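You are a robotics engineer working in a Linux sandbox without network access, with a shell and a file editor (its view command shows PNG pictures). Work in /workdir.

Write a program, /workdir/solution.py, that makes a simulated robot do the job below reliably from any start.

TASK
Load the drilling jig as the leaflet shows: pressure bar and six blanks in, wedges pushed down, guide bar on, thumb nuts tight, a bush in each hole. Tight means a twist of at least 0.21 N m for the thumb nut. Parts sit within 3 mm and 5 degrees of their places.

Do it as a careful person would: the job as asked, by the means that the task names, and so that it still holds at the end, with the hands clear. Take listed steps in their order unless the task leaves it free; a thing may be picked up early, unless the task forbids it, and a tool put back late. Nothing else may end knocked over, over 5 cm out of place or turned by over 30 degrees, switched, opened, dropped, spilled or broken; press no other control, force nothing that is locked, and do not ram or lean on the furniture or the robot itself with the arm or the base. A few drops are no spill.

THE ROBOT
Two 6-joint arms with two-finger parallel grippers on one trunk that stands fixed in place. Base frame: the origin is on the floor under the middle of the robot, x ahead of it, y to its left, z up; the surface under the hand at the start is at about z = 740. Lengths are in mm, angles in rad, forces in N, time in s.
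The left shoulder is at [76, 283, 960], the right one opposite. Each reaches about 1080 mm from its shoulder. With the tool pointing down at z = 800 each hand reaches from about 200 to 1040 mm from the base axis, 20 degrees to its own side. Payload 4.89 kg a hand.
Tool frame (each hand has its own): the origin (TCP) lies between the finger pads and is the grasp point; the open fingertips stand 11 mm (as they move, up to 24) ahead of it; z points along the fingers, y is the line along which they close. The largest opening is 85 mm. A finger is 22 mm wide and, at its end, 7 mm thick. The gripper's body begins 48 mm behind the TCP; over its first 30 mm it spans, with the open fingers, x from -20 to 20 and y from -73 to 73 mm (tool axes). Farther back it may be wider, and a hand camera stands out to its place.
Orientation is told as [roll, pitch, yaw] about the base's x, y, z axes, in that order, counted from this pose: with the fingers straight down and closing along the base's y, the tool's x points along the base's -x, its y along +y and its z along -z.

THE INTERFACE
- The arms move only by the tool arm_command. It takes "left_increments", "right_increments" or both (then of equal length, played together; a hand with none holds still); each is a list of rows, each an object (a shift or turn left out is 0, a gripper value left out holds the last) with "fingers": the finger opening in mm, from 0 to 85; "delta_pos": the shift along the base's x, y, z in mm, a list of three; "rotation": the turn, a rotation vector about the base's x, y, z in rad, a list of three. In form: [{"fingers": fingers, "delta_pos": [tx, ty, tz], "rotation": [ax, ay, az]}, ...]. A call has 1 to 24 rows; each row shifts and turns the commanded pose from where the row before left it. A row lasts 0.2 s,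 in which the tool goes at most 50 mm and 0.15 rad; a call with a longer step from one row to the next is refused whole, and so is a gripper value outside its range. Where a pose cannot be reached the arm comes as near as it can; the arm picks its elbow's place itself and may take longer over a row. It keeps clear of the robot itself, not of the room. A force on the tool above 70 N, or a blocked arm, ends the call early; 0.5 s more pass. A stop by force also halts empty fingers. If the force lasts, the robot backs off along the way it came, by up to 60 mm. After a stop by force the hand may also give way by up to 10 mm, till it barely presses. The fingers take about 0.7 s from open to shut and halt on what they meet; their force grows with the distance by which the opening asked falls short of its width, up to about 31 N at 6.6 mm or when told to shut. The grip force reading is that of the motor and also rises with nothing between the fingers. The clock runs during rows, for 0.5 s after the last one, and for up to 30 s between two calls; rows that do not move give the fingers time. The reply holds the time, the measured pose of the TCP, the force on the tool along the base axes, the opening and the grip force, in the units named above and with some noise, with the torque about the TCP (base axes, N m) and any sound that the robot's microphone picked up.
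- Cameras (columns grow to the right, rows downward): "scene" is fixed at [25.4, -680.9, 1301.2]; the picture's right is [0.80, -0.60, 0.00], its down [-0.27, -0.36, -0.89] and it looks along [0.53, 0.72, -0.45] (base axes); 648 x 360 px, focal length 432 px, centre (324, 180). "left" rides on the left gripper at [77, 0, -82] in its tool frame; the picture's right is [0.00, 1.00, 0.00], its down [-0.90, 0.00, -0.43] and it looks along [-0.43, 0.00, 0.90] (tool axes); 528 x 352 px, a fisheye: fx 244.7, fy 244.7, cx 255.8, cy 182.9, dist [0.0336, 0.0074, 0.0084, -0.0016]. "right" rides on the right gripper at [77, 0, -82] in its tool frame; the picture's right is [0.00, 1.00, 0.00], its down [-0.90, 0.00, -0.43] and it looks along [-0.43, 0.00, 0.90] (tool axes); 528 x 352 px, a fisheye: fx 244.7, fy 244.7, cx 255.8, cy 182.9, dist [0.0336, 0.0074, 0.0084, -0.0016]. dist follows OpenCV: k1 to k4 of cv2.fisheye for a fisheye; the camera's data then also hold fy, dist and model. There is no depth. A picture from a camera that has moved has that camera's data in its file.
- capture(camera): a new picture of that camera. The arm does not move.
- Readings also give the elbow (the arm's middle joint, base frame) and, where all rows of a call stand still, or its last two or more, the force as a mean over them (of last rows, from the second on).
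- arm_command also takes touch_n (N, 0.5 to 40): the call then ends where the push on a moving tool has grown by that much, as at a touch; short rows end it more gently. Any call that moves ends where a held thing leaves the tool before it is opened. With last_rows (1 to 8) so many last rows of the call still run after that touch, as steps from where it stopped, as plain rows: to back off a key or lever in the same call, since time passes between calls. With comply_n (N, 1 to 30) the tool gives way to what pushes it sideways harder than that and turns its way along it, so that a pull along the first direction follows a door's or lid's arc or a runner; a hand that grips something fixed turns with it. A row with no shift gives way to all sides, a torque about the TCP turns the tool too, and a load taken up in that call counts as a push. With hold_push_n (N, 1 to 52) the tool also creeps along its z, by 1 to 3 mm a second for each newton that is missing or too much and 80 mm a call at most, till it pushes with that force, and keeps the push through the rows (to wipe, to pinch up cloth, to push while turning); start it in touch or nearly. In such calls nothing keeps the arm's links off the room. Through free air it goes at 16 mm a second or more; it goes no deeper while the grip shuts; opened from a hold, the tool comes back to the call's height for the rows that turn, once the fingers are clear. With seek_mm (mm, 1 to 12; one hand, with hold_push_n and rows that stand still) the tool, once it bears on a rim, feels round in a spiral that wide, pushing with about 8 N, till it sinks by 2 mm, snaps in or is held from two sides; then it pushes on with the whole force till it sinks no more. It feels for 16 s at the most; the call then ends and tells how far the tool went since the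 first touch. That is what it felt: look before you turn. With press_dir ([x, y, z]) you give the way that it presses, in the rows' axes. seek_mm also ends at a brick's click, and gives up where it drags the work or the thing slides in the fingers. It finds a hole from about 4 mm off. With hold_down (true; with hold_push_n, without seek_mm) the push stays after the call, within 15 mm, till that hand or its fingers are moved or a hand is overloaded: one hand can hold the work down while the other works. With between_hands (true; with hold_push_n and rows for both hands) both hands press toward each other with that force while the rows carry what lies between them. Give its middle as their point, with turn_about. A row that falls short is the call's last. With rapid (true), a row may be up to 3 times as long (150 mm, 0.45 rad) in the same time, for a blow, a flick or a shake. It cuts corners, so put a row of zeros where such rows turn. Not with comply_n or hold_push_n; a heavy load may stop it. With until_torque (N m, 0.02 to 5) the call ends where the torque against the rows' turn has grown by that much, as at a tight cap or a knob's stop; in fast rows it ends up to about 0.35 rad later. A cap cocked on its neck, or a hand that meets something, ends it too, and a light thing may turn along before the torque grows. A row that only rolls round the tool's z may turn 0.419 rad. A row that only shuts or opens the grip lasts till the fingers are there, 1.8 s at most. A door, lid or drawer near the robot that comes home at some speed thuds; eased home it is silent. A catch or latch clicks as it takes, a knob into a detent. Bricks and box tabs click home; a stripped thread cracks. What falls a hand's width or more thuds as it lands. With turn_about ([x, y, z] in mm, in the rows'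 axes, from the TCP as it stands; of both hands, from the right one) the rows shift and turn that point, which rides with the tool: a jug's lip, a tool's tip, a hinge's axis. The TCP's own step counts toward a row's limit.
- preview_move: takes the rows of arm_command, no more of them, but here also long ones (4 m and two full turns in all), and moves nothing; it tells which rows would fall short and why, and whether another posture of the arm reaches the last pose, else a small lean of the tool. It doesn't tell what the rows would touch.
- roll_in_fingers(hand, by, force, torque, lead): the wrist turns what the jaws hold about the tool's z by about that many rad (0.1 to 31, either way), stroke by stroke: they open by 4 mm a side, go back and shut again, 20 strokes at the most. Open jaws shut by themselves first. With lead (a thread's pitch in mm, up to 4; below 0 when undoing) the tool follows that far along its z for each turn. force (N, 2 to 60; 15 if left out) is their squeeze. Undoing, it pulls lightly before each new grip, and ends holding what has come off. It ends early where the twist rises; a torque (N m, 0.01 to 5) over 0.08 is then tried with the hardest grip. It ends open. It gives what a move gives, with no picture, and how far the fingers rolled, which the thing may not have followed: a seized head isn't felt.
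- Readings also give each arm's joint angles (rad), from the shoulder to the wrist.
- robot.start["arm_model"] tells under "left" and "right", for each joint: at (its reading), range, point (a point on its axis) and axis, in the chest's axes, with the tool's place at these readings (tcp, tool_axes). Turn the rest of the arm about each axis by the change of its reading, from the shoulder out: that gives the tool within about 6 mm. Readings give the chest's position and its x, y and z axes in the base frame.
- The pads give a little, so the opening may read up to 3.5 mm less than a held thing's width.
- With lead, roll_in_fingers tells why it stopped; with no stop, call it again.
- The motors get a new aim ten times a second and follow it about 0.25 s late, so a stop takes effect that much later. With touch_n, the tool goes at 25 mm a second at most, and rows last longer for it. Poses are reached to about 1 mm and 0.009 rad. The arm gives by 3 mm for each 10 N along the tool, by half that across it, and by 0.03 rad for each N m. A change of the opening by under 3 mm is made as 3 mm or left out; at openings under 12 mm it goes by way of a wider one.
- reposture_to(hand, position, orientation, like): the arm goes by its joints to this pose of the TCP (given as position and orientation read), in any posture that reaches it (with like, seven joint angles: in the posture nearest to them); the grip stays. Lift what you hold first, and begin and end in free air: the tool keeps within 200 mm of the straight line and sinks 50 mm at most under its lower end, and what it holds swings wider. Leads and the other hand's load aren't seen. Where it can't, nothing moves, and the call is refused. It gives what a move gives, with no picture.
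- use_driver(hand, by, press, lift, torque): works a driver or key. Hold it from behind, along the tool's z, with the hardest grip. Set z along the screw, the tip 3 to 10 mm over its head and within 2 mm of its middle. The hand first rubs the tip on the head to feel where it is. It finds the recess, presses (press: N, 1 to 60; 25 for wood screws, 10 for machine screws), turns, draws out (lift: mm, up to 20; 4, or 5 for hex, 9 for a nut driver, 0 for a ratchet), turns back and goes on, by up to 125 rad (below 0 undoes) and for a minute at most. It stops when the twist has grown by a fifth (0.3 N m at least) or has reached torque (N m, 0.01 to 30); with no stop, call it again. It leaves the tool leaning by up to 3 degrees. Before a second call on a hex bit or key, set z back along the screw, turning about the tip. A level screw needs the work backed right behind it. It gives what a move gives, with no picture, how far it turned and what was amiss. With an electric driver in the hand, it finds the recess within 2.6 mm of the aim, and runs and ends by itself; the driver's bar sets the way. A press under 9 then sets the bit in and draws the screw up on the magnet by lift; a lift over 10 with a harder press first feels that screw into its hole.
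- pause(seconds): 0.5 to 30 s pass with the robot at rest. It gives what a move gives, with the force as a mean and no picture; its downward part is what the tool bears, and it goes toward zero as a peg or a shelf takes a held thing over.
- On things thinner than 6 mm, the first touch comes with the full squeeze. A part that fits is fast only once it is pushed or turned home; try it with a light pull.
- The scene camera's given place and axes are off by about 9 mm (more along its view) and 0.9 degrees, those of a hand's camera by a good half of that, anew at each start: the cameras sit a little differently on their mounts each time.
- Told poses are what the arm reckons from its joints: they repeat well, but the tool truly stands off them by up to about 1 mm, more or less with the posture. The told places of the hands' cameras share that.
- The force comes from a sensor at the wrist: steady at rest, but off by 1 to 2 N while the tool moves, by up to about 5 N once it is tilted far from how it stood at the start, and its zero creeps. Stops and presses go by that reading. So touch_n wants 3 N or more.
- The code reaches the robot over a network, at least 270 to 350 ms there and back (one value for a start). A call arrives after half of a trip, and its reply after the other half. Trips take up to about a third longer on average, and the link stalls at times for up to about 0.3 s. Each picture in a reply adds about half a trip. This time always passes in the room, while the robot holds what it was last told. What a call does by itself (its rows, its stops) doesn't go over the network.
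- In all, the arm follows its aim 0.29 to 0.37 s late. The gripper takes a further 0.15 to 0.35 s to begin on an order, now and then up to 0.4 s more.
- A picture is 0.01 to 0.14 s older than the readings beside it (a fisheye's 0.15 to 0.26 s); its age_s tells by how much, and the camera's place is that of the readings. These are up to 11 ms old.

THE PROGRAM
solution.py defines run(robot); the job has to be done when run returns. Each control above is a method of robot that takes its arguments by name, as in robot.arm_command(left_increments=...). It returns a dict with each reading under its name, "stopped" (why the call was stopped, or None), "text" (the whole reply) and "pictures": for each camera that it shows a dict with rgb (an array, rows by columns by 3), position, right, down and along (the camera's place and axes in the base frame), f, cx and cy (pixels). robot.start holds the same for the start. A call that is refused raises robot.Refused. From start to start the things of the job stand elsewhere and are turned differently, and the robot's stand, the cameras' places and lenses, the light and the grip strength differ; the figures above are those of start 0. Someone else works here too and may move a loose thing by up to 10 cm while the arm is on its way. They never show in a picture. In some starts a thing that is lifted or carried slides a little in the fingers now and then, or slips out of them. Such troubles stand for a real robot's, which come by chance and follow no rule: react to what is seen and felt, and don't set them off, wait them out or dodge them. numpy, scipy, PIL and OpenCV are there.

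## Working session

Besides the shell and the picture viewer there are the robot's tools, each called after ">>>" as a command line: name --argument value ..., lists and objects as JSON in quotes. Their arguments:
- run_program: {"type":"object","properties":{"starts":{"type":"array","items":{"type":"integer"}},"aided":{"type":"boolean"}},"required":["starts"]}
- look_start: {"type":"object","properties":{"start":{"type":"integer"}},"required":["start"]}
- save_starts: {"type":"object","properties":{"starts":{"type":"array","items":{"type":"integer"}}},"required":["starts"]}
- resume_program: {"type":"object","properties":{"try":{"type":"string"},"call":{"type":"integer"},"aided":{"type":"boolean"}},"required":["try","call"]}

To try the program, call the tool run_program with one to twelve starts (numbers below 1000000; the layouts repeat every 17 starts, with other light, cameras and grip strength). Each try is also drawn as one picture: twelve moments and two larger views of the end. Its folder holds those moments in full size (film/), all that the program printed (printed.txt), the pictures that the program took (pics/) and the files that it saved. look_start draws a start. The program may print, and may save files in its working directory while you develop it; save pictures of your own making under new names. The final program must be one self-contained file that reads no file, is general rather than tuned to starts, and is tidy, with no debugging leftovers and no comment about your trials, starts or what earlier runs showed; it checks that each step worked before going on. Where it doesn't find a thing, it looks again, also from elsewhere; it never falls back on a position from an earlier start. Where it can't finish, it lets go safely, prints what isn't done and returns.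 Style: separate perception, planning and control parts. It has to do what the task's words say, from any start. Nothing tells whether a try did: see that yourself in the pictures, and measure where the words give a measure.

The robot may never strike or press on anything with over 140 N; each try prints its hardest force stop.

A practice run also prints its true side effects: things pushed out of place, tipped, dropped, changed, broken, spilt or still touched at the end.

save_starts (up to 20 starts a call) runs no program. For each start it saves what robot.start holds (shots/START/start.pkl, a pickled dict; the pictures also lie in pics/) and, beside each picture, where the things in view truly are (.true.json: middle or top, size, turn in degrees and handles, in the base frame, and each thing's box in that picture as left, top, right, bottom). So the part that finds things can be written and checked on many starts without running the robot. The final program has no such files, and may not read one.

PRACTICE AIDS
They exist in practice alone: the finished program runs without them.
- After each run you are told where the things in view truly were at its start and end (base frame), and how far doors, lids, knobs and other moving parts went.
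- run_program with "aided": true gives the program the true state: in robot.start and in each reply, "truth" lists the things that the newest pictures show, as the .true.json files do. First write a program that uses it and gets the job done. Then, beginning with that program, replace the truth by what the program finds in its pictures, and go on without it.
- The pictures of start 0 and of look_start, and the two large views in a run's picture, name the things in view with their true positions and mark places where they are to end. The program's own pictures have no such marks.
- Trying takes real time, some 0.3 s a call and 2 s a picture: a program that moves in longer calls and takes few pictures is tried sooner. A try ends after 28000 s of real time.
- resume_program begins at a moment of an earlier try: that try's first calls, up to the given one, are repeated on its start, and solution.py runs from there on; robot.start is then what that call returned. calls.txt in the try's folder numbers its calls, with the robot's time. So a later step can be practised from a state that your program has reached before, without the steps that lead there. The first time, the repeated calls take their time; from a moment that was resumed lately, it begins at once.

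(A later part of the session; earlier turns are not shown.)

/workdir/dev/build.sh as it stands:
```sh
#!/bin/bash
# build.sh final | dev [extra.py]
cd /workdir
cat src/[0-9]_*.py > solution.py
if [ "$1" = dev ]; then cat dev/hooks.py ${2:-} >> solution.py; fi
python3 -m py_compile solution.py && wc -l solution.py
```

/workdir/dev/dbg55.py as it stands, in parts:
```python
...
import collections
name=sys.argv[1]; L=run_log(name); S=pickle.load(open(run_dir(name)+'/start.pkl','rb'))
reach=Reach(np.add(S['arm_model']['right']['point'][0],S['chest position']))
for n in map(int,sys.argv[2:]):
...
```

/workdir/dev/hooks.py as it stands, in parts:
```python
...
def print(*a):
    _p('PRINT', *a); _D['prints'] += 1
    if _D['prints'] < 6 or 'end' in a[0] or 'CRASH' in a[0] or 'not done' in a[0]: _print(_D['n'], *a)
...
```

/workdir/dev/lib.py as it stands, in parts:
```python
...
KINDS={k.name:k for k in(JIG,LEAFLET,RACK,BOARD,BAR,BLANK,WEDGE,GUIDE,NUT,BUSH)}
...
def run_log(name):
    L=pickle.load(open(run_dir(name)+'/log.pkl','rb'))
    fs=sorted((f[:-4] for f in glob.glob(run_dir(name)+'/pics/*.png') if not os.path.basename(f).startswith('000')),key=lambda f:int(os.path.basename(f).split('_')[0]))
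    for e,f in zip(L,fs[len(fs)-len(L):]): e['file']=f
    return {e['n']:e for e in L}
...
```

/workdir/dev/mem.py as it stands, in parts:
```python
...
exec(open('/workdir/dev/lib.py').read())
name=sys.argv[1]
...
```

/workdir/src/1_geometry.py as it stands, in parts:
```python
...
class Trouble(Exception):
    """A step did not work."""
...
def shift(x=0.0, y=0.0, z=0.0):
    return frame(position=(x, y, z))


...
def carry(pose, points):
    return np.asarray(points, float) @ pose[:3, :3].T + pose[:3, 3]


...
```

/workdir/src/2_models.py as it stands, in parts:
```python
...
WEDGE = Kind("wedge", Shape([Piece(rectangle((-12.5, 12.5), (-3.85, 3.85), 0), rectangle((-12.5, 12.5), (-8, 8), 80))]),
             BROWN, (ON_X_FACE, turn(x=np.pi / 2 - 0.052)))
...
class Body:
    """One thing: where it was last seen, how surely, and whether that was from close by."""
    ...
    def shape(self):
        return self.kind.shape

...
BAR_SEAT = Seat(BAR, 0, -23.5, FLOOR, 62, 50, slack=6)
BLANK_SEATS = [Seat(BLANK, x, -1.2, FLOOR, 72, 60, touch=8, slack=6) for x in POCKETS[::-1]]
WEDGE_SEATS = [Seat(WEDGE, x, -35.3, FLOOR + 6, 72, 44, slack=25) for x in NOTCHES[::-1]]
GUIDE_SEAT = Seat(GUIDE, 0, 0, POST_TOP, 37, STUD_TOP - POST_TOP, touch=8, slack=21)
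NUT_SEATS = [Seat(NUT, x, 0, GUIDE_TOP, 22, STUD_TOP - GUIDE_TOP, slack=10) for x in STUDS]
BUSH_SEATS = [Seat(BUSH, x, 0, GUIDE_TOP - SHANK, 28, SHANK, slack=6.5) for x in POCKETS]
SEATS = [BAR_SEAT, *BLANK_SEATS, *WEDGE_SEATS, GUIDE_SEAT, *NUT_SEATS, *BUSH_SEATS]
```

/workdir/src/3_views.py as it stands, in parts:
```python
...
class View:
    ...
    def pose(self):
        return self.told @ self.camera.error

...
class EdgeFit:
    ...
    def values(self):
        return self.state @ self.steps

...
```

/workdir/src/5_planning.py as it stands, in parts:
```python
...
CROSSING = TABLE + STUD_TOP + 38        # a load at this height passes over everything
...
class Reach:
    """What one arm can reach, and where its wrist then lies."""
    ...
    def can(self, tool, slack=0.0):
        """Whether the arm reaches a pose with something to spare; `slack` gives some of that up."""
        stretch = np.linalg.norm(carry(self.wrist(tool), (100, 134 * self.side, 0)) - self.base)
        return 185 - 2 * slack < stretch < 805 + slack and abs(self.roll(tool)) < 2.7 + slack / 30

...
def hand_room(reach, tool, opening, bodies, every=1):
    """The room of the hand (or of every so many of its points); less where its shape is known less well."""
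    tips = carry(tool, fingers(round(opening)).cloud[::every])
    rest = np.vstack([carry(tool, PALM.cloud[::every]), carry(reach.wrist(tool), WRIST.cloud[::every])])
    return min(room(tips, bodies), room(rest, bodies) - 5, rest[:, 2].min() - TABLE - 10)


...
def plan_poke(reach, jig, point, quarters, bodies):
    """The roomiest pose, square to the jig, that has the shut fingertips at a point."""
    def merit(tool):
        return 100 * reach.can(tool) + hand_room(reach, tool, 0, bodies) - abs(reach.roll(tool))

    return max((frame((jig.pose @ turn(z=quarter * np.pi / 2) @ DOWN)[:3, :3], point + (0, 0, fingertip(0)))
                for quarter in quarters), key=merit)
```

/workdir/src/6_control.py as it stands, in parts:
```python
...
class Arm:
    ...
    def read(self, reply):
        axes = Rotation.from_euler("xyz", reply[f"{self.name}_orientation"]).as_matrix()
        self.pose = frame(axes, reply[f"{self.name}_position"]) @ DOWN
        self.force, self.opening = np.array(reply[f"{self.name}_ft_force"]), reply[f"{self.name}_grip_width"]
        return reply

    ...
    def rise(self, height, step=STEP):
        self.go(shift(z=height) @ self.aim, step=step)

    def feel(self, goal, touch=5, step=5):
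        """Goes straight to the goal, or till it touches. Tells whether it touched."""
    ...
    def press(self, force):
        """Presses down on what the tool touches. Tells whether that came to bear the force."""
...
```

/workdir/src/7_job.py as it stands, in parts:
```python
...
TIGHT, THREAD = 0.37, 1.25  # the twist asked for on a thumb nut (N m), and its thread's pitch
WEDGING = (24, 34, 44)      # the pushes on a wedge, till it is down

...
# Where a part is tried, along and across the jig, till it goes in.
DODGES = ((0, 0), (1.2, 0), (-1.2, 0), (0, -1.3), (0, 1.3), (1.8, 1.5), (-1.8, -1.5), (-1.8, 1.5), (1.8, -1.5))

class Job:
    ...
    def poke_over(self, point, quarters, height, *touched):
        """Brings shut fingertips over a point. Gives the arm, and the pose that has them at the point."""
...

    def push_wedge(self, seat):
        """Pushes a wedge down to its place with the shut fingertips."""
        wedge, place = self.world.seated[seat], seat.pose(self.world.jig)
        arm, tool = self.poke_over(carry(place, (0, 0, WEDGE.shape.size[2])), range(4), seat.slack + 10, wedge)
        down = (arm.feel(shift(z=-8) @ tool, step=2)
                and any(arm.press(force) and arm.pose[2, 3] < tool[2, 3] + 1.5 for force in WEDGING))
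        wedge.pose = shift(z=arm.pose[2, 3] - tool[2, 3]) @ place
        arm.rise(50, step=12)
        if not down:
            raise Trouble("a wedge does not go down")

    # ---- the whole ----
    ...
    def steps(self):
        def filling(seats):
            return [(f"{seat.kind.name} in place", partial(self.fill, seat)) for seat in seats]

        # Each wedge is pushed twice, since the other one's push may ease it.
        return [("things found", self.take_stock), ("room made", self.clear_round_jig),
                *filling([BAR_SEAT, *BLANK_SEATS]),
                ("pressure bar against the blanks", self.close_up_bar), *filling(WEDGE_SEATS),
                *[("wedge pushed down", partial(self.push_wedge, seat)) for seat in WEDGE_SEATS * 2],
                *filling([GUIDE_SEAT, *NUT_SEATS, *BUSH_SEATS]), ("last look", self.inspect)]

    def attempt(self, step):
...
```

```bash
cd /workdir; python3 - <<'EOF'
p='src/7_job.py'; s=open(p).read()
def rep(a,b):
    global s
    assert s.count(a)==1,a
    s=s.replace(a,b)
rep('''WEDGING = (24, 34, 44)      # the pushes on a wedge, till it is down''','''PUSHES = (24, 34, 44)       # the pushes on a wedge or a bush, till it is down''')
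rep('''DODGES = ((0, 0), (1.2, 0), (-1.2, 0), (0, -1.3), (0, 1.3), (1.8, 1.5), (-1.8, -1.5), (-1.8, 1.5), (1.8, -1.5))''',
'''DODGES = ((0, 0), (1.2, 0), (-1.2, 0), (0, -1.3), (0, 1.3), (3.2, 0), (-3.2, 0),
          (1.8, 1.5), (-1.8, -1.5), (-1.8, 1.5), (1.8, -1.5))''')
rep('''    def push_wedge(self, seat):
        """Pushes a wedge down to its place with the shut fingertips."""
        wedge, place = self.world.seated[seat], seat.pose(self.world.jig)
        arm, tool = self.poke_over(carry(place, (0, 0, WEDGE.shape.size[2])), range(4), seat.slack + 10, wedge)
        down = (arm.feel(shift(z=-8) @ tool, step=2)
                and any(arm.press(force) and arm.pose[2, 3] < tool[2, 3] + 1.5 for force in WEDGING))
        wedge.pose = shift(z=arm.pose[2, 3] - tool[2, 3]) @ place
        arm.rise(50, step=12)
        if not down:
            raise Trouble("a wedge does not go down")
''','''    def push_down(self, seat, leeway):
        """Pushes a part with the shut fingertips, till it is felt to be within the leeway of its place."""
        part, place = self.world.seated[seat], seat.pose(self.world.jig)
        arm, tool = self.poke_over(carry(place, (0, 0, part.shape.size[2])), range(4), seat.slack + 10, part)
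        down = (arm.feel(shift(z=-8) @ tool, step=2)
                and any(arm.press(force) and arm.pose[2, 3] < tool[2, 3] + leeway for force in PUSHES))
        if down:
            part.pose = shift(z=arm.pose[2, 3] - tool[2, 3]) @ place
        arm.rise(50, step=12)
        if not down:
            raise Trouble(f"a {part.kind.name} does not go down")
''')
rep('''        # Each wedge is pushed twice, since the other one's push may ease it.
        return [("things found", self.take_stock), ("room made", self.clear_round_jig),
                *filling([BAR_SEAT, *BLANK_SEATS]),
                ("pressure bar against the blanks", self.close_up_bar), *filling(WEDGE_SEATS),
                *[("wedge pushed down", partial(self.push_wedge, seat)) for seat in WEDGE_SEATS * 2],
                *filling([GUIDE_SEAT, *NUT_SEATS, *BUSH_SEATS]), ("last look", self.inspect)]
''','''        def pushing(seats, leeway):
            return [(f"{seat.kind.name} pushed down", partial(self.push_down, seat, leeway)) for seat in seats]

        # Each wedge is pushed twice, since the other one's push may ease it.
        return [("things found", self.take_stock), ("room made", self.clear_round_jig),
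                *filling([BAR_SEAT, *BLANK_SEATS]), ("pressure bar against the blanks", self.close_up_bar),
                *filling(WEDGE_SEATS), *pushing(WEDGE_SEATS * 2, 1.5),
                *filling([GUIDE_SEAT, *NUT_SEATS, *BUSH_SEATS]), *pushing(BUSH_SEATS, 2.5),
                ("last look", self.inspect)]
''')
open(p,'w').write(s)
EOF
grep -n "push_wedge\|WEDGING" -r src dev/hooks.py dev/stress*.py dev/cover*.py
cat > /tmp/pk.py <<'EOF'
exec(open('/workdir/dev/lib.py').read())
import re
for d in sorted(glob.glob('/workdir/runs/054_*')+glob.glob('/workdir/runs/048_*')):
    L=run_log(d); e=L[max(L)]; S=e['state']
    B=lambda b:Body(KINDS[b[0]],b[1],b[2])
    jig=B(S['fix']['jig']); start=pickle.load(open(d+'/start.pkl','rb'))
    bodies=[B(b) for b in S['fix'].values()]; seated={i:B(b) for i,b in S['seated'].items()}
    out=[]
    for seat in BUSH_SEATS:
        i=SEATS.index(seat); point=carry(seat.pose(jig),(0,0,26))
        for name in('left','right'):
            reach=Reach(np.add(start['arm_model'][name]['point'][0],start['chest position']))
            others=bodies+[b for j,b in seated.items() if j!=i]
            tool=plan_poke(reach,jig,point,range(4),others)
            if reach.can(shift(z=CROSSING-point[2])@tool): out.append(f"{name[0]}{hand_room(reach,tool,0,others):.0f}{'' if reach.can(tool) else '!'}"); break
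        else: out.append('NONE')
    print(os.path.basename(d),jig.pose[:3,3],out)
EOF
python3 /tmp/pk.py
```

```text
dev/stress.py:54:    def push_wedge(s,seat): pass
048_start57 [689.13 -30.17 740.1 ] ['l10', 'l10', 'l10', 'l10', 'l10', 'l10']
048_start58 [687.08 -28.58 739.71] ['l10', 'l10', 'l10', 'l10', 'l10', 'l10']
048_start59 [638.34  19.44 739.26] ['l10', 'l10', 'l10', 'l10', 'l10', 'l10']
048_start60 [636.55 -80.57 739.33] ['l10', 'l10', 'l10', 'l10', 'l10', 'l10']
048_start67 [638.21  70.26 739.17] ['l10', 'l10', 'l10', 'l10', 'l10', 'l10']
048_start69 [738.18 -29.84 739.49] ['l10', 'l10', 'l10', 'l10', 'l10', 'l10']
048_start70 [737.81 -80.54 739.01] ['l10', 'l10', 'l10', 'l10', 'l10', 'r10']
048_start78 [638.87  20.26 739.12] ['l10', 'l10', 'l10', 'l10', 'l10', 'l10']
054_start100 [687.23  19.72 739.57] ['l10', 'l10', 'l10', 'l10', 'l10', 'l10']
054_start101 [638.57  70.07 739.51] ['l10', 'l10', 'l10', 'l10', 'l10', 'l10']
054_start102 [638.72  20.69 739.22] ['l10', 'l10', 'l10', 'l10', 'l10', 'l10']
054_start103 [738.74 -29.88 739.34] ['l10', 'l10', 'l10', 'l10', 'l10', 'l10']
054_start104 [738.16 -80.58 739.63] ['l10', 'l10', 'l10', 'l10', 'l10', 'r10']
054_start105 [637.7   20.21 740.23] ['l10', 'l10', 'l10', 'l10', 'l10', 'l10']
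054_start44 [637.52  20.07 739.  ] ['l10', 'l10', 'l10', 'l10', 'l10', 'l10']
054_start50 [637.81  71.39 739.48] ['l10', 'l10', 'l10', 'l10', 'l10', 'l10']
```

```bash
cd /workdir; sed -i 's/def push_wedge(s,seat): pass/def push_down(s,seat,leeway): pass/' dev/stress.py; dev/build.sh dev; (while sleep 20; do echo "$(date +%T) $(free -m | awk '/Mem/{print $3,$7}')"; done > /tmp/memlog.txt &)
```

```text
1912 solution.py
```

>>> run_program --starts '[106,107,108,109,110,111,112,113,114,115]' --aided true

```text
start 106: the program ran to its end; ended at 1384 s after 414 calls; force stops 0; side effects: none; picture: runs/056_start106/film.png
truly, at the start (base frame, mm): pressure bar middle [437.0, -106.0, 765.0], turned 178.0 degrees; guide bar middle [628.0, -240.0, 748.0], turned 0.0 degrees; slat blank middle [430.0, 261.0, 806.0], turned -85.0 degrees; slat blank middle [478.0, 264.0, 806.0], turned -85.0 degrees; slat blank middle [526.0, 268.0, 806.0], turned -85.0 degrees; slat blank middle [574.0, 272.0, 806.0], turned -85.0 degrees; slat blank middle [530.0, 213.0, 806.0], turned -85.0 degrees; slat blank middle [578.0, 216.0, 806.0], turned -85.0 degrees; clamping wedge middle [435.0, 205.0, 786.0], turned -85.0 degrees; clamping wedge middle [482.0, 209.0, 786.0], turned -85.0 degrees; drill bush middle [888.0, -325.0, 753.0], turned -24.0 degrees; drill bush middle [776.0, -189.0, 753.0], turned 153.0 degrees; drill bush middle [733.0, -149.0, 753.0], turned 138.0 degrees; drill bush middle [570.0, -404.0, 753.0], turned 79.0 degrees; drill bush middle [716.0, -22.0, 753.0], turned 136.0 degrees; drill bush middle [343.0, -254.0, 753.0], turned -73.0 degrees
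truly, at the end (base frame, mm): pressure bar middle [617.0, -30.0, 785.0], turned -90.0 degrees; guide bar middle [638.0, -31.0, 888.0], turned 90.0 degrees; slat blank middle [638.0, -115.0, 820.0], turned -90.0 degrees; slat blank middle [638.0, -81.0, 820.0], turned -90.0 degrees; slat blank middle [638.0, -47.0, 820.0], turned -90.0 degrees; slat blank middle [638.0, 55.0, 820.0], turned -90.0 degrees; slat blank middle [638.0, 21.0, 820.0], turned -90.0 degrees; slat blank middle [638.0, -13.0, 820.0], turned -90.0 degrees; clamping wedge middle [603.0, 21.0, 806.0], turned -90.0 degrees; clamping wedge middle [603.0, -81.0, 806.0], turned -90.0 degrees; drill bush middle [638.0, -116.0, 894.0], turned 26.0 degrees; drill bush middle [637.0, -48.0, 896.0], turned 172.0 degrees; drill bush middle [638.0, 20.0, 894.0], turned 57.0 degrees; drill bush middle [638.0, -82.0, 894.0], turned 68.0 degrees; drill bush middle [638.0, 54.0, 894.0], turned 136.0 degrees; drill bush middle [638.0, -13.0, 894.0], turned -33.0 degrees
414 end; cpu 94 seated 18

start 107: the program ran to its end; ended at 1436 s after 434 calls; force stops 0; side effects: none; picture: runs/056_start107/film.png
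truly, at the start (base frame, mm): pressure bar middle [409.0, -104.0, 765.0], turned 174.0 degrees; guide bar middle [672.0, -249.0, 748.0], turned 2.0 degrees; slat blank middle [625.0, 289.0, 806.0], turned -117.0 degrees; slat blank middle [668.0, 267.0, 806.0], turned -117.0 degrees; slat blank middle [710.0, 245.0, 806.0], turned -117.0 degrees; slat blank middle [753.0, 223.0, 806.0], turned -117.0 degrees; slat blank middle [685.0, 195.0, 806.0], turned -117.0 degrees; slat blank middle [727.0, 173.0, 806.0], turned -117.0 degrees; clamping wedge middle [599.0, 239.0, 786.0], turned -117.0 degrees; clamping wedge middle [642.0, 217.0, 786.0], turned -117.0 degrees; drill bush middle [807.0, -91.0, 753.0], turned 173.0 degrees; drill bush middle [671.0, -413.0, 753.0], turned -92.0 degrees; drill bush middle [459.0, -234.0, 753.0], turned 174.0 degrees; drill bush middle [567.0, -125.0, 753.0], turned 55.0 degrees; drill bush middle [758.0, -182.0, 753.0], turned 86.0 degrees; drill bush middle [786.0, 65.0, 753.0], turned -56.0 degrees
truly, at the end (base frame, mm): pressure bar middle [667.0, -30.0, 785.0], turned -90.0 degrees; guide bar middle [689.0, -31.0, 888.0], turned 90.0 degrees; slat blank middle [688.0, 21.0, 820.0], turned -90.0 degrees; slat blank middle [688.0, 55.0, 820.0], turned -90.0 degrees; slat blank middle [688.0, -13.0, 820.0], turned -90.0 degrees; slat blank middle [688.0, -115.0, 820.0], turned -90.0 degrees; slat blank middle [688.0, -47.0, 820.0], turned -90.0 degrees; slat blank middle [688.0, -81.0, 820.0], turned -90.0 degrees; clamping wedge middle [653.0, -81.0, 806.0], turned -90.0 degrees; clamping wedge middle [653.0, 21.0, 806.0], turned -90.0 degrees; drill bush middle [689.0, -14.0, 894.0], turned -130.0 degrees; drill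 bush middle [689.0, -82.0, 895.0], turned -110.0 degrees; drill bush middle [689.0, -115.0, 894.0], turned -146.0 degrees; drill bush middle [689.0, -48.0, 894.0], turned 142.0 degrees; drill bush middle [688.0, 54.0, 894.0], turned 134.0 degrees; drill bush middle [689.0, 21.0, 894.0], turned -45.0 degrees
434 end; cpu 103 seated 18

start 108: the program ran to its end; ended at 1330 s after 410 calls; force stops 0; side effects: none; picture: runs/056_start108/film.png
truly, at the start (base frame, mm): pressure bar middle [592.0, -36.0, 765.0], turned -100.0 degrees; guide bar middle [671.0, -231.0, 748.0], turned -2.0 degrees; slat blank middle [582.0, 225.0, 806.0], turned -72.0 degrees; slat blank middle [628.0, 240.0, 806.0], turned -72.0 degrees; slat blank middle [673.0, 255.0, 806.0], turned -72.0 degrees; slat blank middle [719.0, 270.0, 806.0], turned -72.0 degrees; slat blank middle [691.0, 202.0, 806.0], turned -72.0 degrees; slat blank middle [736.0, 217.0, 806.0], turned -72.0 degrees; clamping wedge middle [600.0, 172.0, 786.0], turned -72.0 degrees; clamping wedge middle [645.0, 187.0, 786.0], turned -72.0 degrees; drill bush middle [662.0, -466.0, 753.0], turned -134.0 degrees; drill bush middle [539.0, -289.0, 753.0], turned 147.0 degrees; drill bush middle [795.0, -28.0, 753.0], turned 62.0 degrees; drill bush middle [593.0, -307.0, 753.0], turned 96.0 degrees; drill bush middle [382.0, -177.0, 753.0], turned 178.0 degrees; drill bush middle [789.0, -148.0, 753.0], turned 160.0 degrees
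truly, at the end (base frame, mm): pressure bar middle [667.0, -31.0, 785.0], turned -90.0 degrees; guide bar middle [689.0, -29.0, 888.0], turned 90.0 degrees; slat blank middle [688.0, -47.0, 820.0], turned -90.0 degrees; slat blank middle [688.0, -13.0, 820.0], turned -90.0 degrees; slat blank middle [688.0, 21.0, 820.0], turned -90.0 degrees; slat blank middle [688.0, 55.0, 820.0], turned -90.0 degrees; slat blank middle [688.0, -81.0, 820.0], turned -90.0 degrees; slat blank middle [688.0, -115.0, 820.0], turned -90.0 degrees; clamping wedge middle [653.0, -81.0, 806.0], turned -90.0 degrees; clamping wedge middle [653.0, 21.0, 806.0], turned -90.0 degrees; drill bush middle [688.0, -46.0, 894.0], turned -63.0 degrees; drill bush middle [688.0, -13.0, 894.0], turned -175.0 degrees; drill bush middle [688.0, 56.0, 894.0], turned 42.0 degrees; drill bush middle [689.0, -80.0, 894.0], turned 146.0 degrees; drill bush middle [688.0, -114.0, 894.0], turned -151.0 degrees; drill bush middle [689.0, 22.0, 894.0], turned 170.0 degrees
410 end; cpu 95 seated 18

start 109: the program ran to its end; ended at 1474 s after 464 calls; force stops 0; side effects: none; picture: runs/056_start109/film.png
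truly, at the start (base frame, mm): pressure bar middle [464.0, 7.0, 765.0], turned -168.0 degrees; guide bar middle [623.0, -232.0, 748.0], turned -11.0 degrees; slat blank middle [511.0, 267.0, 806.0], turned -81.0 degrees; slat blank middle [558.0, 275.0, 806.0], turned -81.0 degrees; slat blank middle [605.0, 282.0, 806.0], turned -81.0 degrees; slat blank middle [653.0, 290.0, 806.0], turned -81.0 degrees; slat blank middle [614.0, 227.0, 806.0], turned -81.0 degrees; slat blank middle [661.0, 234.0, 806.0], turned -81.0 degrees; clamping wedge middle [519.0, 212.0, 786.0], turned -81.0 degrees; clamping wedge middle [567.0, 219.0, 786.0], turned -81.0 degrees; drill bush middle [765.0, 5.0, 753.0], turned 144.0 degrees; drill bush middle [506.0, -344.0, 753.0], turned 173.0 degrees; drill bush middle [802.0, -44.0, 753.0], turned -95.0 degrees; drill bush middle [600.0, -381.0, 753.0], turned 55.0 degrees; drill bush middle [867.0, -305.0, 753.0], turned -142.0 degrees; drill bush middle [579.0, -324.0, 753.0], turned -145.0 degrees
truly, at the end (base frame, mm): pressure bar middle [667.0, -31.0, 785.0], turned -90.0 degrees; guide bar middle [689.0, -30.0, 888.0], turned 90.0 degrees; slat blank middle [688.0, -115.0, 820.0], turned -90.0 degrees; slat blank middle [688.0, -81.0, 820.0], turned -90.0 degrees; slat blank middle [688.0, -13.0, 820.0], turned -90.0 degrees; slat blank middle [688.0, 55.0, 820.0], turned -90.0 degrees; slat blank middle [688.0, -47.0, 820.0], turned -90.0 degrees; slat blank middle [688.0, 21.0, 820.0], turned -90.0 degrees; clamping wedge middle [653.0, -81.0, 806.0], turned -90.0 degrees; clamping wedge middle [653.0, 21.0, 806.0], turned -90.0 degrees; drill bush middle [689.0, 54.0, 894.0], turned 144.0 degrees; drill bush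 middle [689.0, -13.0, 894.0], turned -123.0 degrees; drill bush middle [689.0, 21.0, 894.0], turned -37.0 degrees; drill bush middle [689.0, -48.0, 894.0], turned 125.0 degrees; drill bush middle [689.0, -116.0, 894.0], turned -121.0 degrees; drill bush middle [689.0, -81.0, 894.0], turned -95.0 degrees
342 trouble: the right arm did not arrive: stopped in row 6 (right hand): the held thing left the tool; the commanded pose is now the measured one
464 end; cpu 100 seated 18

start 110: the program ran to its end; ended at 1702 s after 555 calls; force stops 0; side effects: none; picture: runs/056_start110/film.png
truly, at the start (base frame, mm): pressure bar middle [493.0, 74.0, 765.0], turned -84.0 degrees; guide bar middle [608.0, -205.0, 748.0], turned 0.0 degrees; slat blank middle [475.0, 343.0, 806.0], turned -109.0 degrees; slat blank middle [521.0, 327.0, 806.0], turned -109.0 degrees; slat blank middle [566.0, 311.0, 806.0], turned -109.0 degrees; slat blank middle [611.0, 295.0, 806.0], turned -109.0 degrees; slat blank middle [547.0, 258.0, 806.0], turned -109.0 degrees; slat blank middle [592.0, 242.0, 806.0], turned -109.0 degrees; clamping wedge middle [457.0, 290.0, 786.0], turned -109.0 degrees; clamping wedge middle [502.0, 274.0, 786.0], turned -109.0 degrees; drill bush middle [481.0, -397.0, 753.0], turned 8.0 degrees; drill bush middle [626.0, -383.0, 753.0], turned 105.0 degrees; drill bush middle [396.0, -50.0, 753.0], turned 44.0 degrees; drill bush middle [552.0, -36.0, 748.0], turned 82.0 degrees; drill bush middle [528.0, -93.0, 753.0], turned -49.0 degrees; drill bush middle [369.0, -288.0, 753.0], turned 119.0 degrees
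truly, at the end (base frame, mm): pressure bar middle [617.0, 19.0, 785.0], turned -90.0 degrees; guide bar middle [639.0, 19.0, 888.0], turned 90.0 degrees; slat blank middle [638.0, -65.0, 820.0], turned -90.0 degrees; slat blank middle [638.0, 71.0, 820.0], turned -90.0 degrees; slat blank middle [638.0, 105.0, 820.0], turned -90.0 degrees; slat blank middle [638.0, 3.0, 820.0], turned -90.0 degrees; slat blank middle [638.0, 37.0, 820.0], turned -90.0 degrees; slat blank middle [638.0, -31.0, 820.0], turned -90.0 degrees; clamping wedge middle [603.0, -31.0, 806.0], turned -90.0 degrees; clamping wedge middle [603.0, 71.0, 806.0], turned -90.0 degrees; drill bush middle [638.0, 70.0, 894.0], turned 135.0 degrees; drill bush middle [639.0, 104.0, 894.0], turned 144.0 degrees; drill bush middle [638.0, 2.0, 894.0], turned 62.0 degrees; drill bush middle [639.0, -32.0, 894.0], turned -141.0 degrees; drill bush middle [639.0, 36.0, 894.0], turned -10.0 degrees; drill bush middle [639.0, -66.0, 894.0], turned -131.0 degrees
310 trouble: the right hand does not hold the guide bar as it should
377 trouble: the right arm did not arrive: stopped in row 11 (right hand): the held thing left the tool; the commanded pose is now the measured one
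555 end; cpu 115 seated 18

start 111: the program ran to its end; ended at 1374 s after 417 calls; force stops 0; side effects: none; picture: runs/056_start111/film.png
truly, at the start (base frame, mm): pressure bar middle [485.0, 97.0, 765.0], turned 7.0 degrees; guide bar middle [373.0, -162.0, 748.0], turned -67.0 degrees; slat blank middle [597.0, 225.0, 806.0], turned -87.0 degrees; slat blank middle [645.0, 227.0, 806.0], turned -87.0 degrees; slat blank middle [693.0, 229.0, 806.0], turned -87.0 degrees; slat blank middle [741.0, 231.0, 806.0], turned -87.0 degrees; slat blank middle [695.0, 173.0, 806.0], turned -87.0 degrees; slat blank middle [743.0, 175.0, 806.0], turned -87.0 degrees; clamping wedge middle [600.0, 169.0, 786.0], turned -87.0 degrees; clamping wedge middle [647.0, 171.0, 786.0], turned -87.0 degrees; drill bush middle [430.0, -374.0, 753.0], turned 40.0 degrees; drill bush middle [463.0, -453.0, 753.0], turned 29.0 degrees; drill bush middle [751.0, -72.0, 753.0], turned 170.0 degrees; drill bush middle [521.0, -237.0, 753.0], turned -27.0 degrees; drill bush middle [718.0, -113.0, 753.0], turned -117.0 degrees; drill bush middle [481.0, -377.0, 753.0], turned -81.0 degrees
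truly, at the end (base frame, mm): pressure bar middle [617.0, -81.0, 785.0], turned 90.0 degrees; guide bar middle [638.0, -79.0, 888.0], turned -90.0 degrees; slat blank middle [638.0, -131.0, 820.0], turned -90.0 degrees; slat blank middle [638.0, -29.0, 820.0], turned -90.0 degrees; slat blank middle [638.0, -63.0, 820.0], turned -90.0 degrees; slat blank middle [638.0, -97.0, 820.0], turned -90.0 degrees; slat blank middle [638.0, -165.0, 820.0], turned -90.0 degrees; slat blank middle [638.0, 5.0, 820.0], turned -90.0 degrees; clamping wedge middle [603.0, -131.0, 806.0], turned -90.0 degrees; clamping wedge middle [603.0, -30.0, 806.0], turned -90.0 degrees; drill bush middle [638.0, -165.0, 894.0], turned 160.0 degrees; drill bush middle [638.0, -130.0, 894.0], turned -57.0 degrees; drill bush middle [638.0, -63.0, 895.0], turned 158.0 degrees; drill bush middle [638.0, -29.0, 895.0], turned 2.0 degrees; drill bush middle [638.0, 5.0, 894.0], turned 133.0 degrees; drill bush middle [638.0, -97.0, 894.0], turned -21.0 degrees
417 end; cpu 93 seated 18

start 112: the program ran to its end; ended at 1532 s after 470 calls; force stops 0; side effects: none; picture: runs/056_start112/film.png
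truly, at the start (base frame, mm): pressure bar middle [537.0, 9.0, 765.0], turned -90.0 degrees; guide bar middle [463.0, -41.0, 748.0], turned -88.0 degrees; slat blank middle [493.0, 292.0, 806.0], turned -91.0 degrees; slat blank middle [541.0, 291.0, 806.0], turned -91.0 degrees; slat blank middle [589.0, 290.0, 806.0], turned -91.0 degrees; slat blank middle [637.0, 289.0, 806.0], turned -91.0 degrees; slat blank middle [587.0, 234.0, 806.0], turned -91.0 degrees; slat blank middle [635.0, 233.0, 806.0], turned -91.0 degrees; clamping wedge middle [491.0, 236.0, 786.0], turned -91.0 degrees; clamping wedge middle [539.0, 235.0, 786.0], turned -91.0 degrees; drill bush middle [645.0, -188.0, 753.0], turned -32.0 degrees; drill bush middle [810.0, -335.0, 753.0], turned -68.0 degrees; drill bush middle [815.0, -163.0, 753.0], turned 162.0 degrees; drill bush middle [708.0, 29.0, 753.0], turned -37.0 degrees; drill bush middle [718.0, -187.0, 753.0], turned -160.0 degrees; thumb nut middle [469.0, -404.0, 750.0], turned 64.0 degrees
truly, at the end (base frame, mm): pressure bar middle [617.0, 20.0, 785.0], turned -90.0 degrees; guide bar middle [637.0, 20.0, 888.0], turned -90.0 degrees; slat blank middle [638.0, 3.0, 820.0], turned -90.0 degrees; slat blank middle [638.0, 105.0, 820.0], turned -90.0 degrees; slat blank middle [638.0, 37.0, 820.0], turned -90.0 degrees; slat blank middle [638.0, 71.0, 820.0], turned -90.0 degrees; slat blank middle [638.0, -65.0, 820.0], turned -90.0 degrees; slat blank middle [638.0, -31.0, 820.0], turned -90.0 degrees; clamping wedge middle [603.0, -31.0, 806.0], turned -90.0 degrees; clamping wedge middle [603.0, 71.0, 806.0], turned -90.0 degrees; drill bush middle [637.0, 37.0, 894.0], turned 35.0 degrees; drill bush middle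 [637.0, -65.0, 894.0], turned 39.0 degrees; drill bush middle [637.0, -31.0, 894.0], turned -130.0 degrees; drill bush middle [637.0, 71.0, 894.0], turned 137.0 degrees; drill bush middle [638.0, 105.0, 894.0], turned -45.0 degrees; drill bush middle [637.0, 3.0, 894.0], turned -120.0 degrees
470 end; cpu 106 seated 18

start 113: the program ran to its end; ended at 1330 s after 415 calls; force stops 0; side effects: none; picture: runs/056_start113/film.png
truly, at the start (base frame, mm): pressure bar middle [452.0, 140.0, 765.0], turned -70.0 degrees; guide bar middle [678.0, -190.0, 748.0], turned 0.0 degrees; slat blank middle [619.0, 286.0, 806.0], turned -79.0 degrees; slat blank middle [666.0, 295.0, 806.0], turned -79.0 degrees; slat blank middle [713.0, 304.0, 806.0], turned -79.0 degrees; slat blank middle [761.0, 313.0, 806.0], turned -79.0 degrees; slat blank middle [724.0, 249.0, 806.0], turned -79.0 degrees; slat blank middle [771.0, 258.0, 806.0], turned -79.0 degrees; clamping wedge middle [630.0, 231.0, 786.0], turned -79.0 degrees; clamping wedge middle [677.0, 240.0, 786.0], turned -79.0 degrees; drill bush middle [569.0, -434.0, 753.0], turned 49.0 degrees; drill bush middle [445.0, -267.0, 753.0], turned 5.0 degrees; drill bush middle [477.0, -90.0, 753.0], turned -61.0 degrees; drill bush middle [809.0, -127.0, 753.0], turned 29.0 degrees; drill bush middle [535.0, -302.0, 753.0], turned 131.0 degrees; drill bush middle [403.0, -172.0, 753.0], turned -19.0 degrees
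truly, at the end (base frame, mm): pressure bar middle [667.0, 19.0, 785.0], turned -90.0 degrees; guide bar middle [687.0, 21.0, 888.0], turned 90.0 degrees; slat blank middle [688.0, -31.0, 820.0], turned -90.0 degrees; slat blank middle [688.0, 37.0, 820.0], turned -90.0 degrees; slat blank middle [688.0, 105.0, 820.0], turned -90.0 degrees; slat blank middle [688.0, 71.0, 820.0], turned -90.0 degrees; slat blank middle [688.0, -65.0, 820.0], turned -90.0 degrees; slat blank middle [688.0, 3.0, 820.0], turned -90.0 degrees; clamping wedge middle [653.0, -31.0, 806.0], turned -90.0 degrees; clamping wedge middle [653.0, 70.0, 806.0], turned -90.0 degrees; drill bush middle [687.0, 106.0, 894.0], turned 40.0 degrees; drill bush middle [687.0, -64.0, 894.0], turned 55.0 degrees; drill bush middle [687.0, 72.0, 894.0], turned -30.0 degrees; drill bush middle [687.0, 4.0, 894.0], turned 49.0 degrees; drill bush middle [687.0, 38.0, 894.0], turned -150.0 degrees; drill bush middle [687.0, -30.0, 894.0], turned 39.0 degrees
415 end; cpu 93 seated 18

start 114: the program ran to its end; ended at 1456 s after 456 calls; force stops 0; side effects: none; picture: runs/056_start114/film.png
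truly, at the start (base frame, mm): pressure bar middle [452.0, 56.0, 765.0], turned -123.0 degrees; guide bar middle [457.0, -221.0, 748.0], turned 0.0 degrees; slat blank middle [551.0, 290.0, 806.0], turned -95.0 degrees; slat blank middle [599.0, 286.0, 806.0], turned -95.0 degrees; slat blank middle [646.0, 282.0, 806.0], turned -95.0 degrees; slat blank middle [694.0, 278.0, 806.0], turned -95.0 degrees; slat blank middle [642.0, 226.0, 806.0], turned -95.0 degrees; slat blank middle [690.0, 222.0, 806.0], turned -95.0 degrees; clamping wedge middle [546.0, 234.0, 786.0], turned -95.0 degrees; clamping wedge middle [594.0, 230.0, 786.0], turned -95.0 degrees; drill bush middle [721.0, -241.0, 753.0], turned 63.0 degrees; drill bush middle [467.0, -69.0, 753.0], turned 57.0 degrees; drill bush middle [503.0, -312.0, 753.0], turned 86.0 degrees; drill bush middle [820.0, -101.0, 753.0], turned -1.0 degrees; drill bush middle [775.0, -115.0, 753.0], turned 72.0 degrees; drill bush middle [788.0, -214.0, 753.0], turned 35.0 degrees
truly, at the end (base frame, mm): pressure bar middle [667.0, -31.0, 785.0], turned -90.0 degrees; guide bar middle [688.0, -30.0, 888.0], turned 90.0 degrees; slat blank middle [688.0, -115.0, 820.0], turned -90.0 degrees; slat blank middle [688.0, -13.0, 820.0], turned -90.0 degrees; slat blank middle [688.0, 55.0, 820.0], turned -90.0 degrees; slat blank middle [688.0, 21.0, 820.0], turned -90.0 degrees; slat blank middle [688.0, -47.0, 820.0], turned -90.0 degrees; slat blank middle [688.0, -81.0, 820.0], turned -90.0 degrees; clamping wedge middle [653.0, -82.0, 806.0], turned -90.0 degrees; clamping wedge middle [653.0, 21.0, 806.0], turned -90.0 degrees; drill bush middle [688.0, -115.0, 894.0], turned -131.0 degrees; drill bush middle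 [688.0, 21.0, 894.0], turned 69.0 degrees; drill bush middle [688.0, -47.0, 894.0], turned 132.0 degrees; drill bush middle [688.0, -81.0, 894.0], turned 47.0 degrees; drill bush middle [688.0, 55.0, 894.0], turned -38.0 degrees; drill bush middle [688.0, -13.0, 894.0], turned 43.0 degrees
311 trouble: the right arm did not arrive: stopped in row 4 (right hand): the held thing left the tool; the commanded pose is now the measured one
456 end; cpu 101 seated 18

start 115: the program ran to its end; ended at 1445 s after 450 calls; force stops 0; side effects: none; picture: runs/056_start115/film.png
truly, at the start (base frame, mm): pressure bar middle [465.0, -122.0, 765.0], turned 4.0 degrees; guide bar middle [678.0, -190.0, 748.0], turned 0.0 degrees; slat blank middle [494.0, 307.0, 806.0], turned -76.0 degrees; slat blank middle [541.0, 318.0, 806.0], turned -76.0 degrees; slat blank middle [588.0, 330.0, 806.0], turned -76.0 degrees; slat blank middle [634.0, 341.0, 806.0], turned -76.0 degrees; slat blank middle [601.0, 275.0, 806.0], turned -76.0 degrees; slat blank middle [647.0, 287.0, 806.0], turned -76.0 degrees; clamping wedge middle [508.0, 253.0, 786.0], turned -76.0 degrees; clamping wedge middle [554.0, 264.0, 786.0], turned -76.0 degrees; drill bush middle [936.0, -235.0, 753.0], turned 8.0 degrees; drill bush middle [883.0, -324.0, 753.0], turned 121.0 degrees; drill bush middle [553.0, -68.0, 753.0], turned -169.0 degrees; drill bush middle [537.0, -395.0, 753.0], turned 170.0 degrees; drill bush middle [762.0, -105.0, 753.0], turned -25.0 degrees; drill bush middle [779.0, -34.0, 753.0], turned 0.0 degrees
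truly, at the end (base frame, mm): pressure bar middle [667.0, 19.0, 785.0], turned 90.0 degrees; guide bar middle [689.0, 20.0, 888.0], turned 90.0 degrees; slat blank middle [688.0, -65.0, 820.0], turned -90.0 degrees; slat blank middle [688.0, -31.0, 820.0], turned -90.0 degrees; slat blank middle [688.0, 71.0, 820.0], turned -90.0 degrees; slat blank middle [688.0, 105.0, 820.0], turned -90.0 degrees; slat blank middle [688.0, 37.0, 820.0], turned -90.0 degrees; slat blank middle [688.0, 3.0, 820.0], turned -90.0 degrees; clamping wedge middle [653.0, -31.0, 806.0], turned -90.0 degrees; clamping wedge middle [653.0, 71.0, 806.0], turned -90.0 degrees; drill bush middle [689.0, 71.0, 894.0], turned 46.0 degrees; drill bush middle [689.0, -65.0, 894.0], turned 162.0 degrees; drill bush middle [689.0, 37.0, 894.0], turned -140.0 degrees; drill bush middle [689.0, -31.0, 894.0], turned -130.0 degrees; drill bush middle [688.0, 105.0, 894.0], turned 35.0 degrees; drill bush middle [688.0, 3.0, 894.0], turned -29.0 degrees
247 trouble: the fingers met something over the guide bar
450 end; cpu 101 seated 18
```

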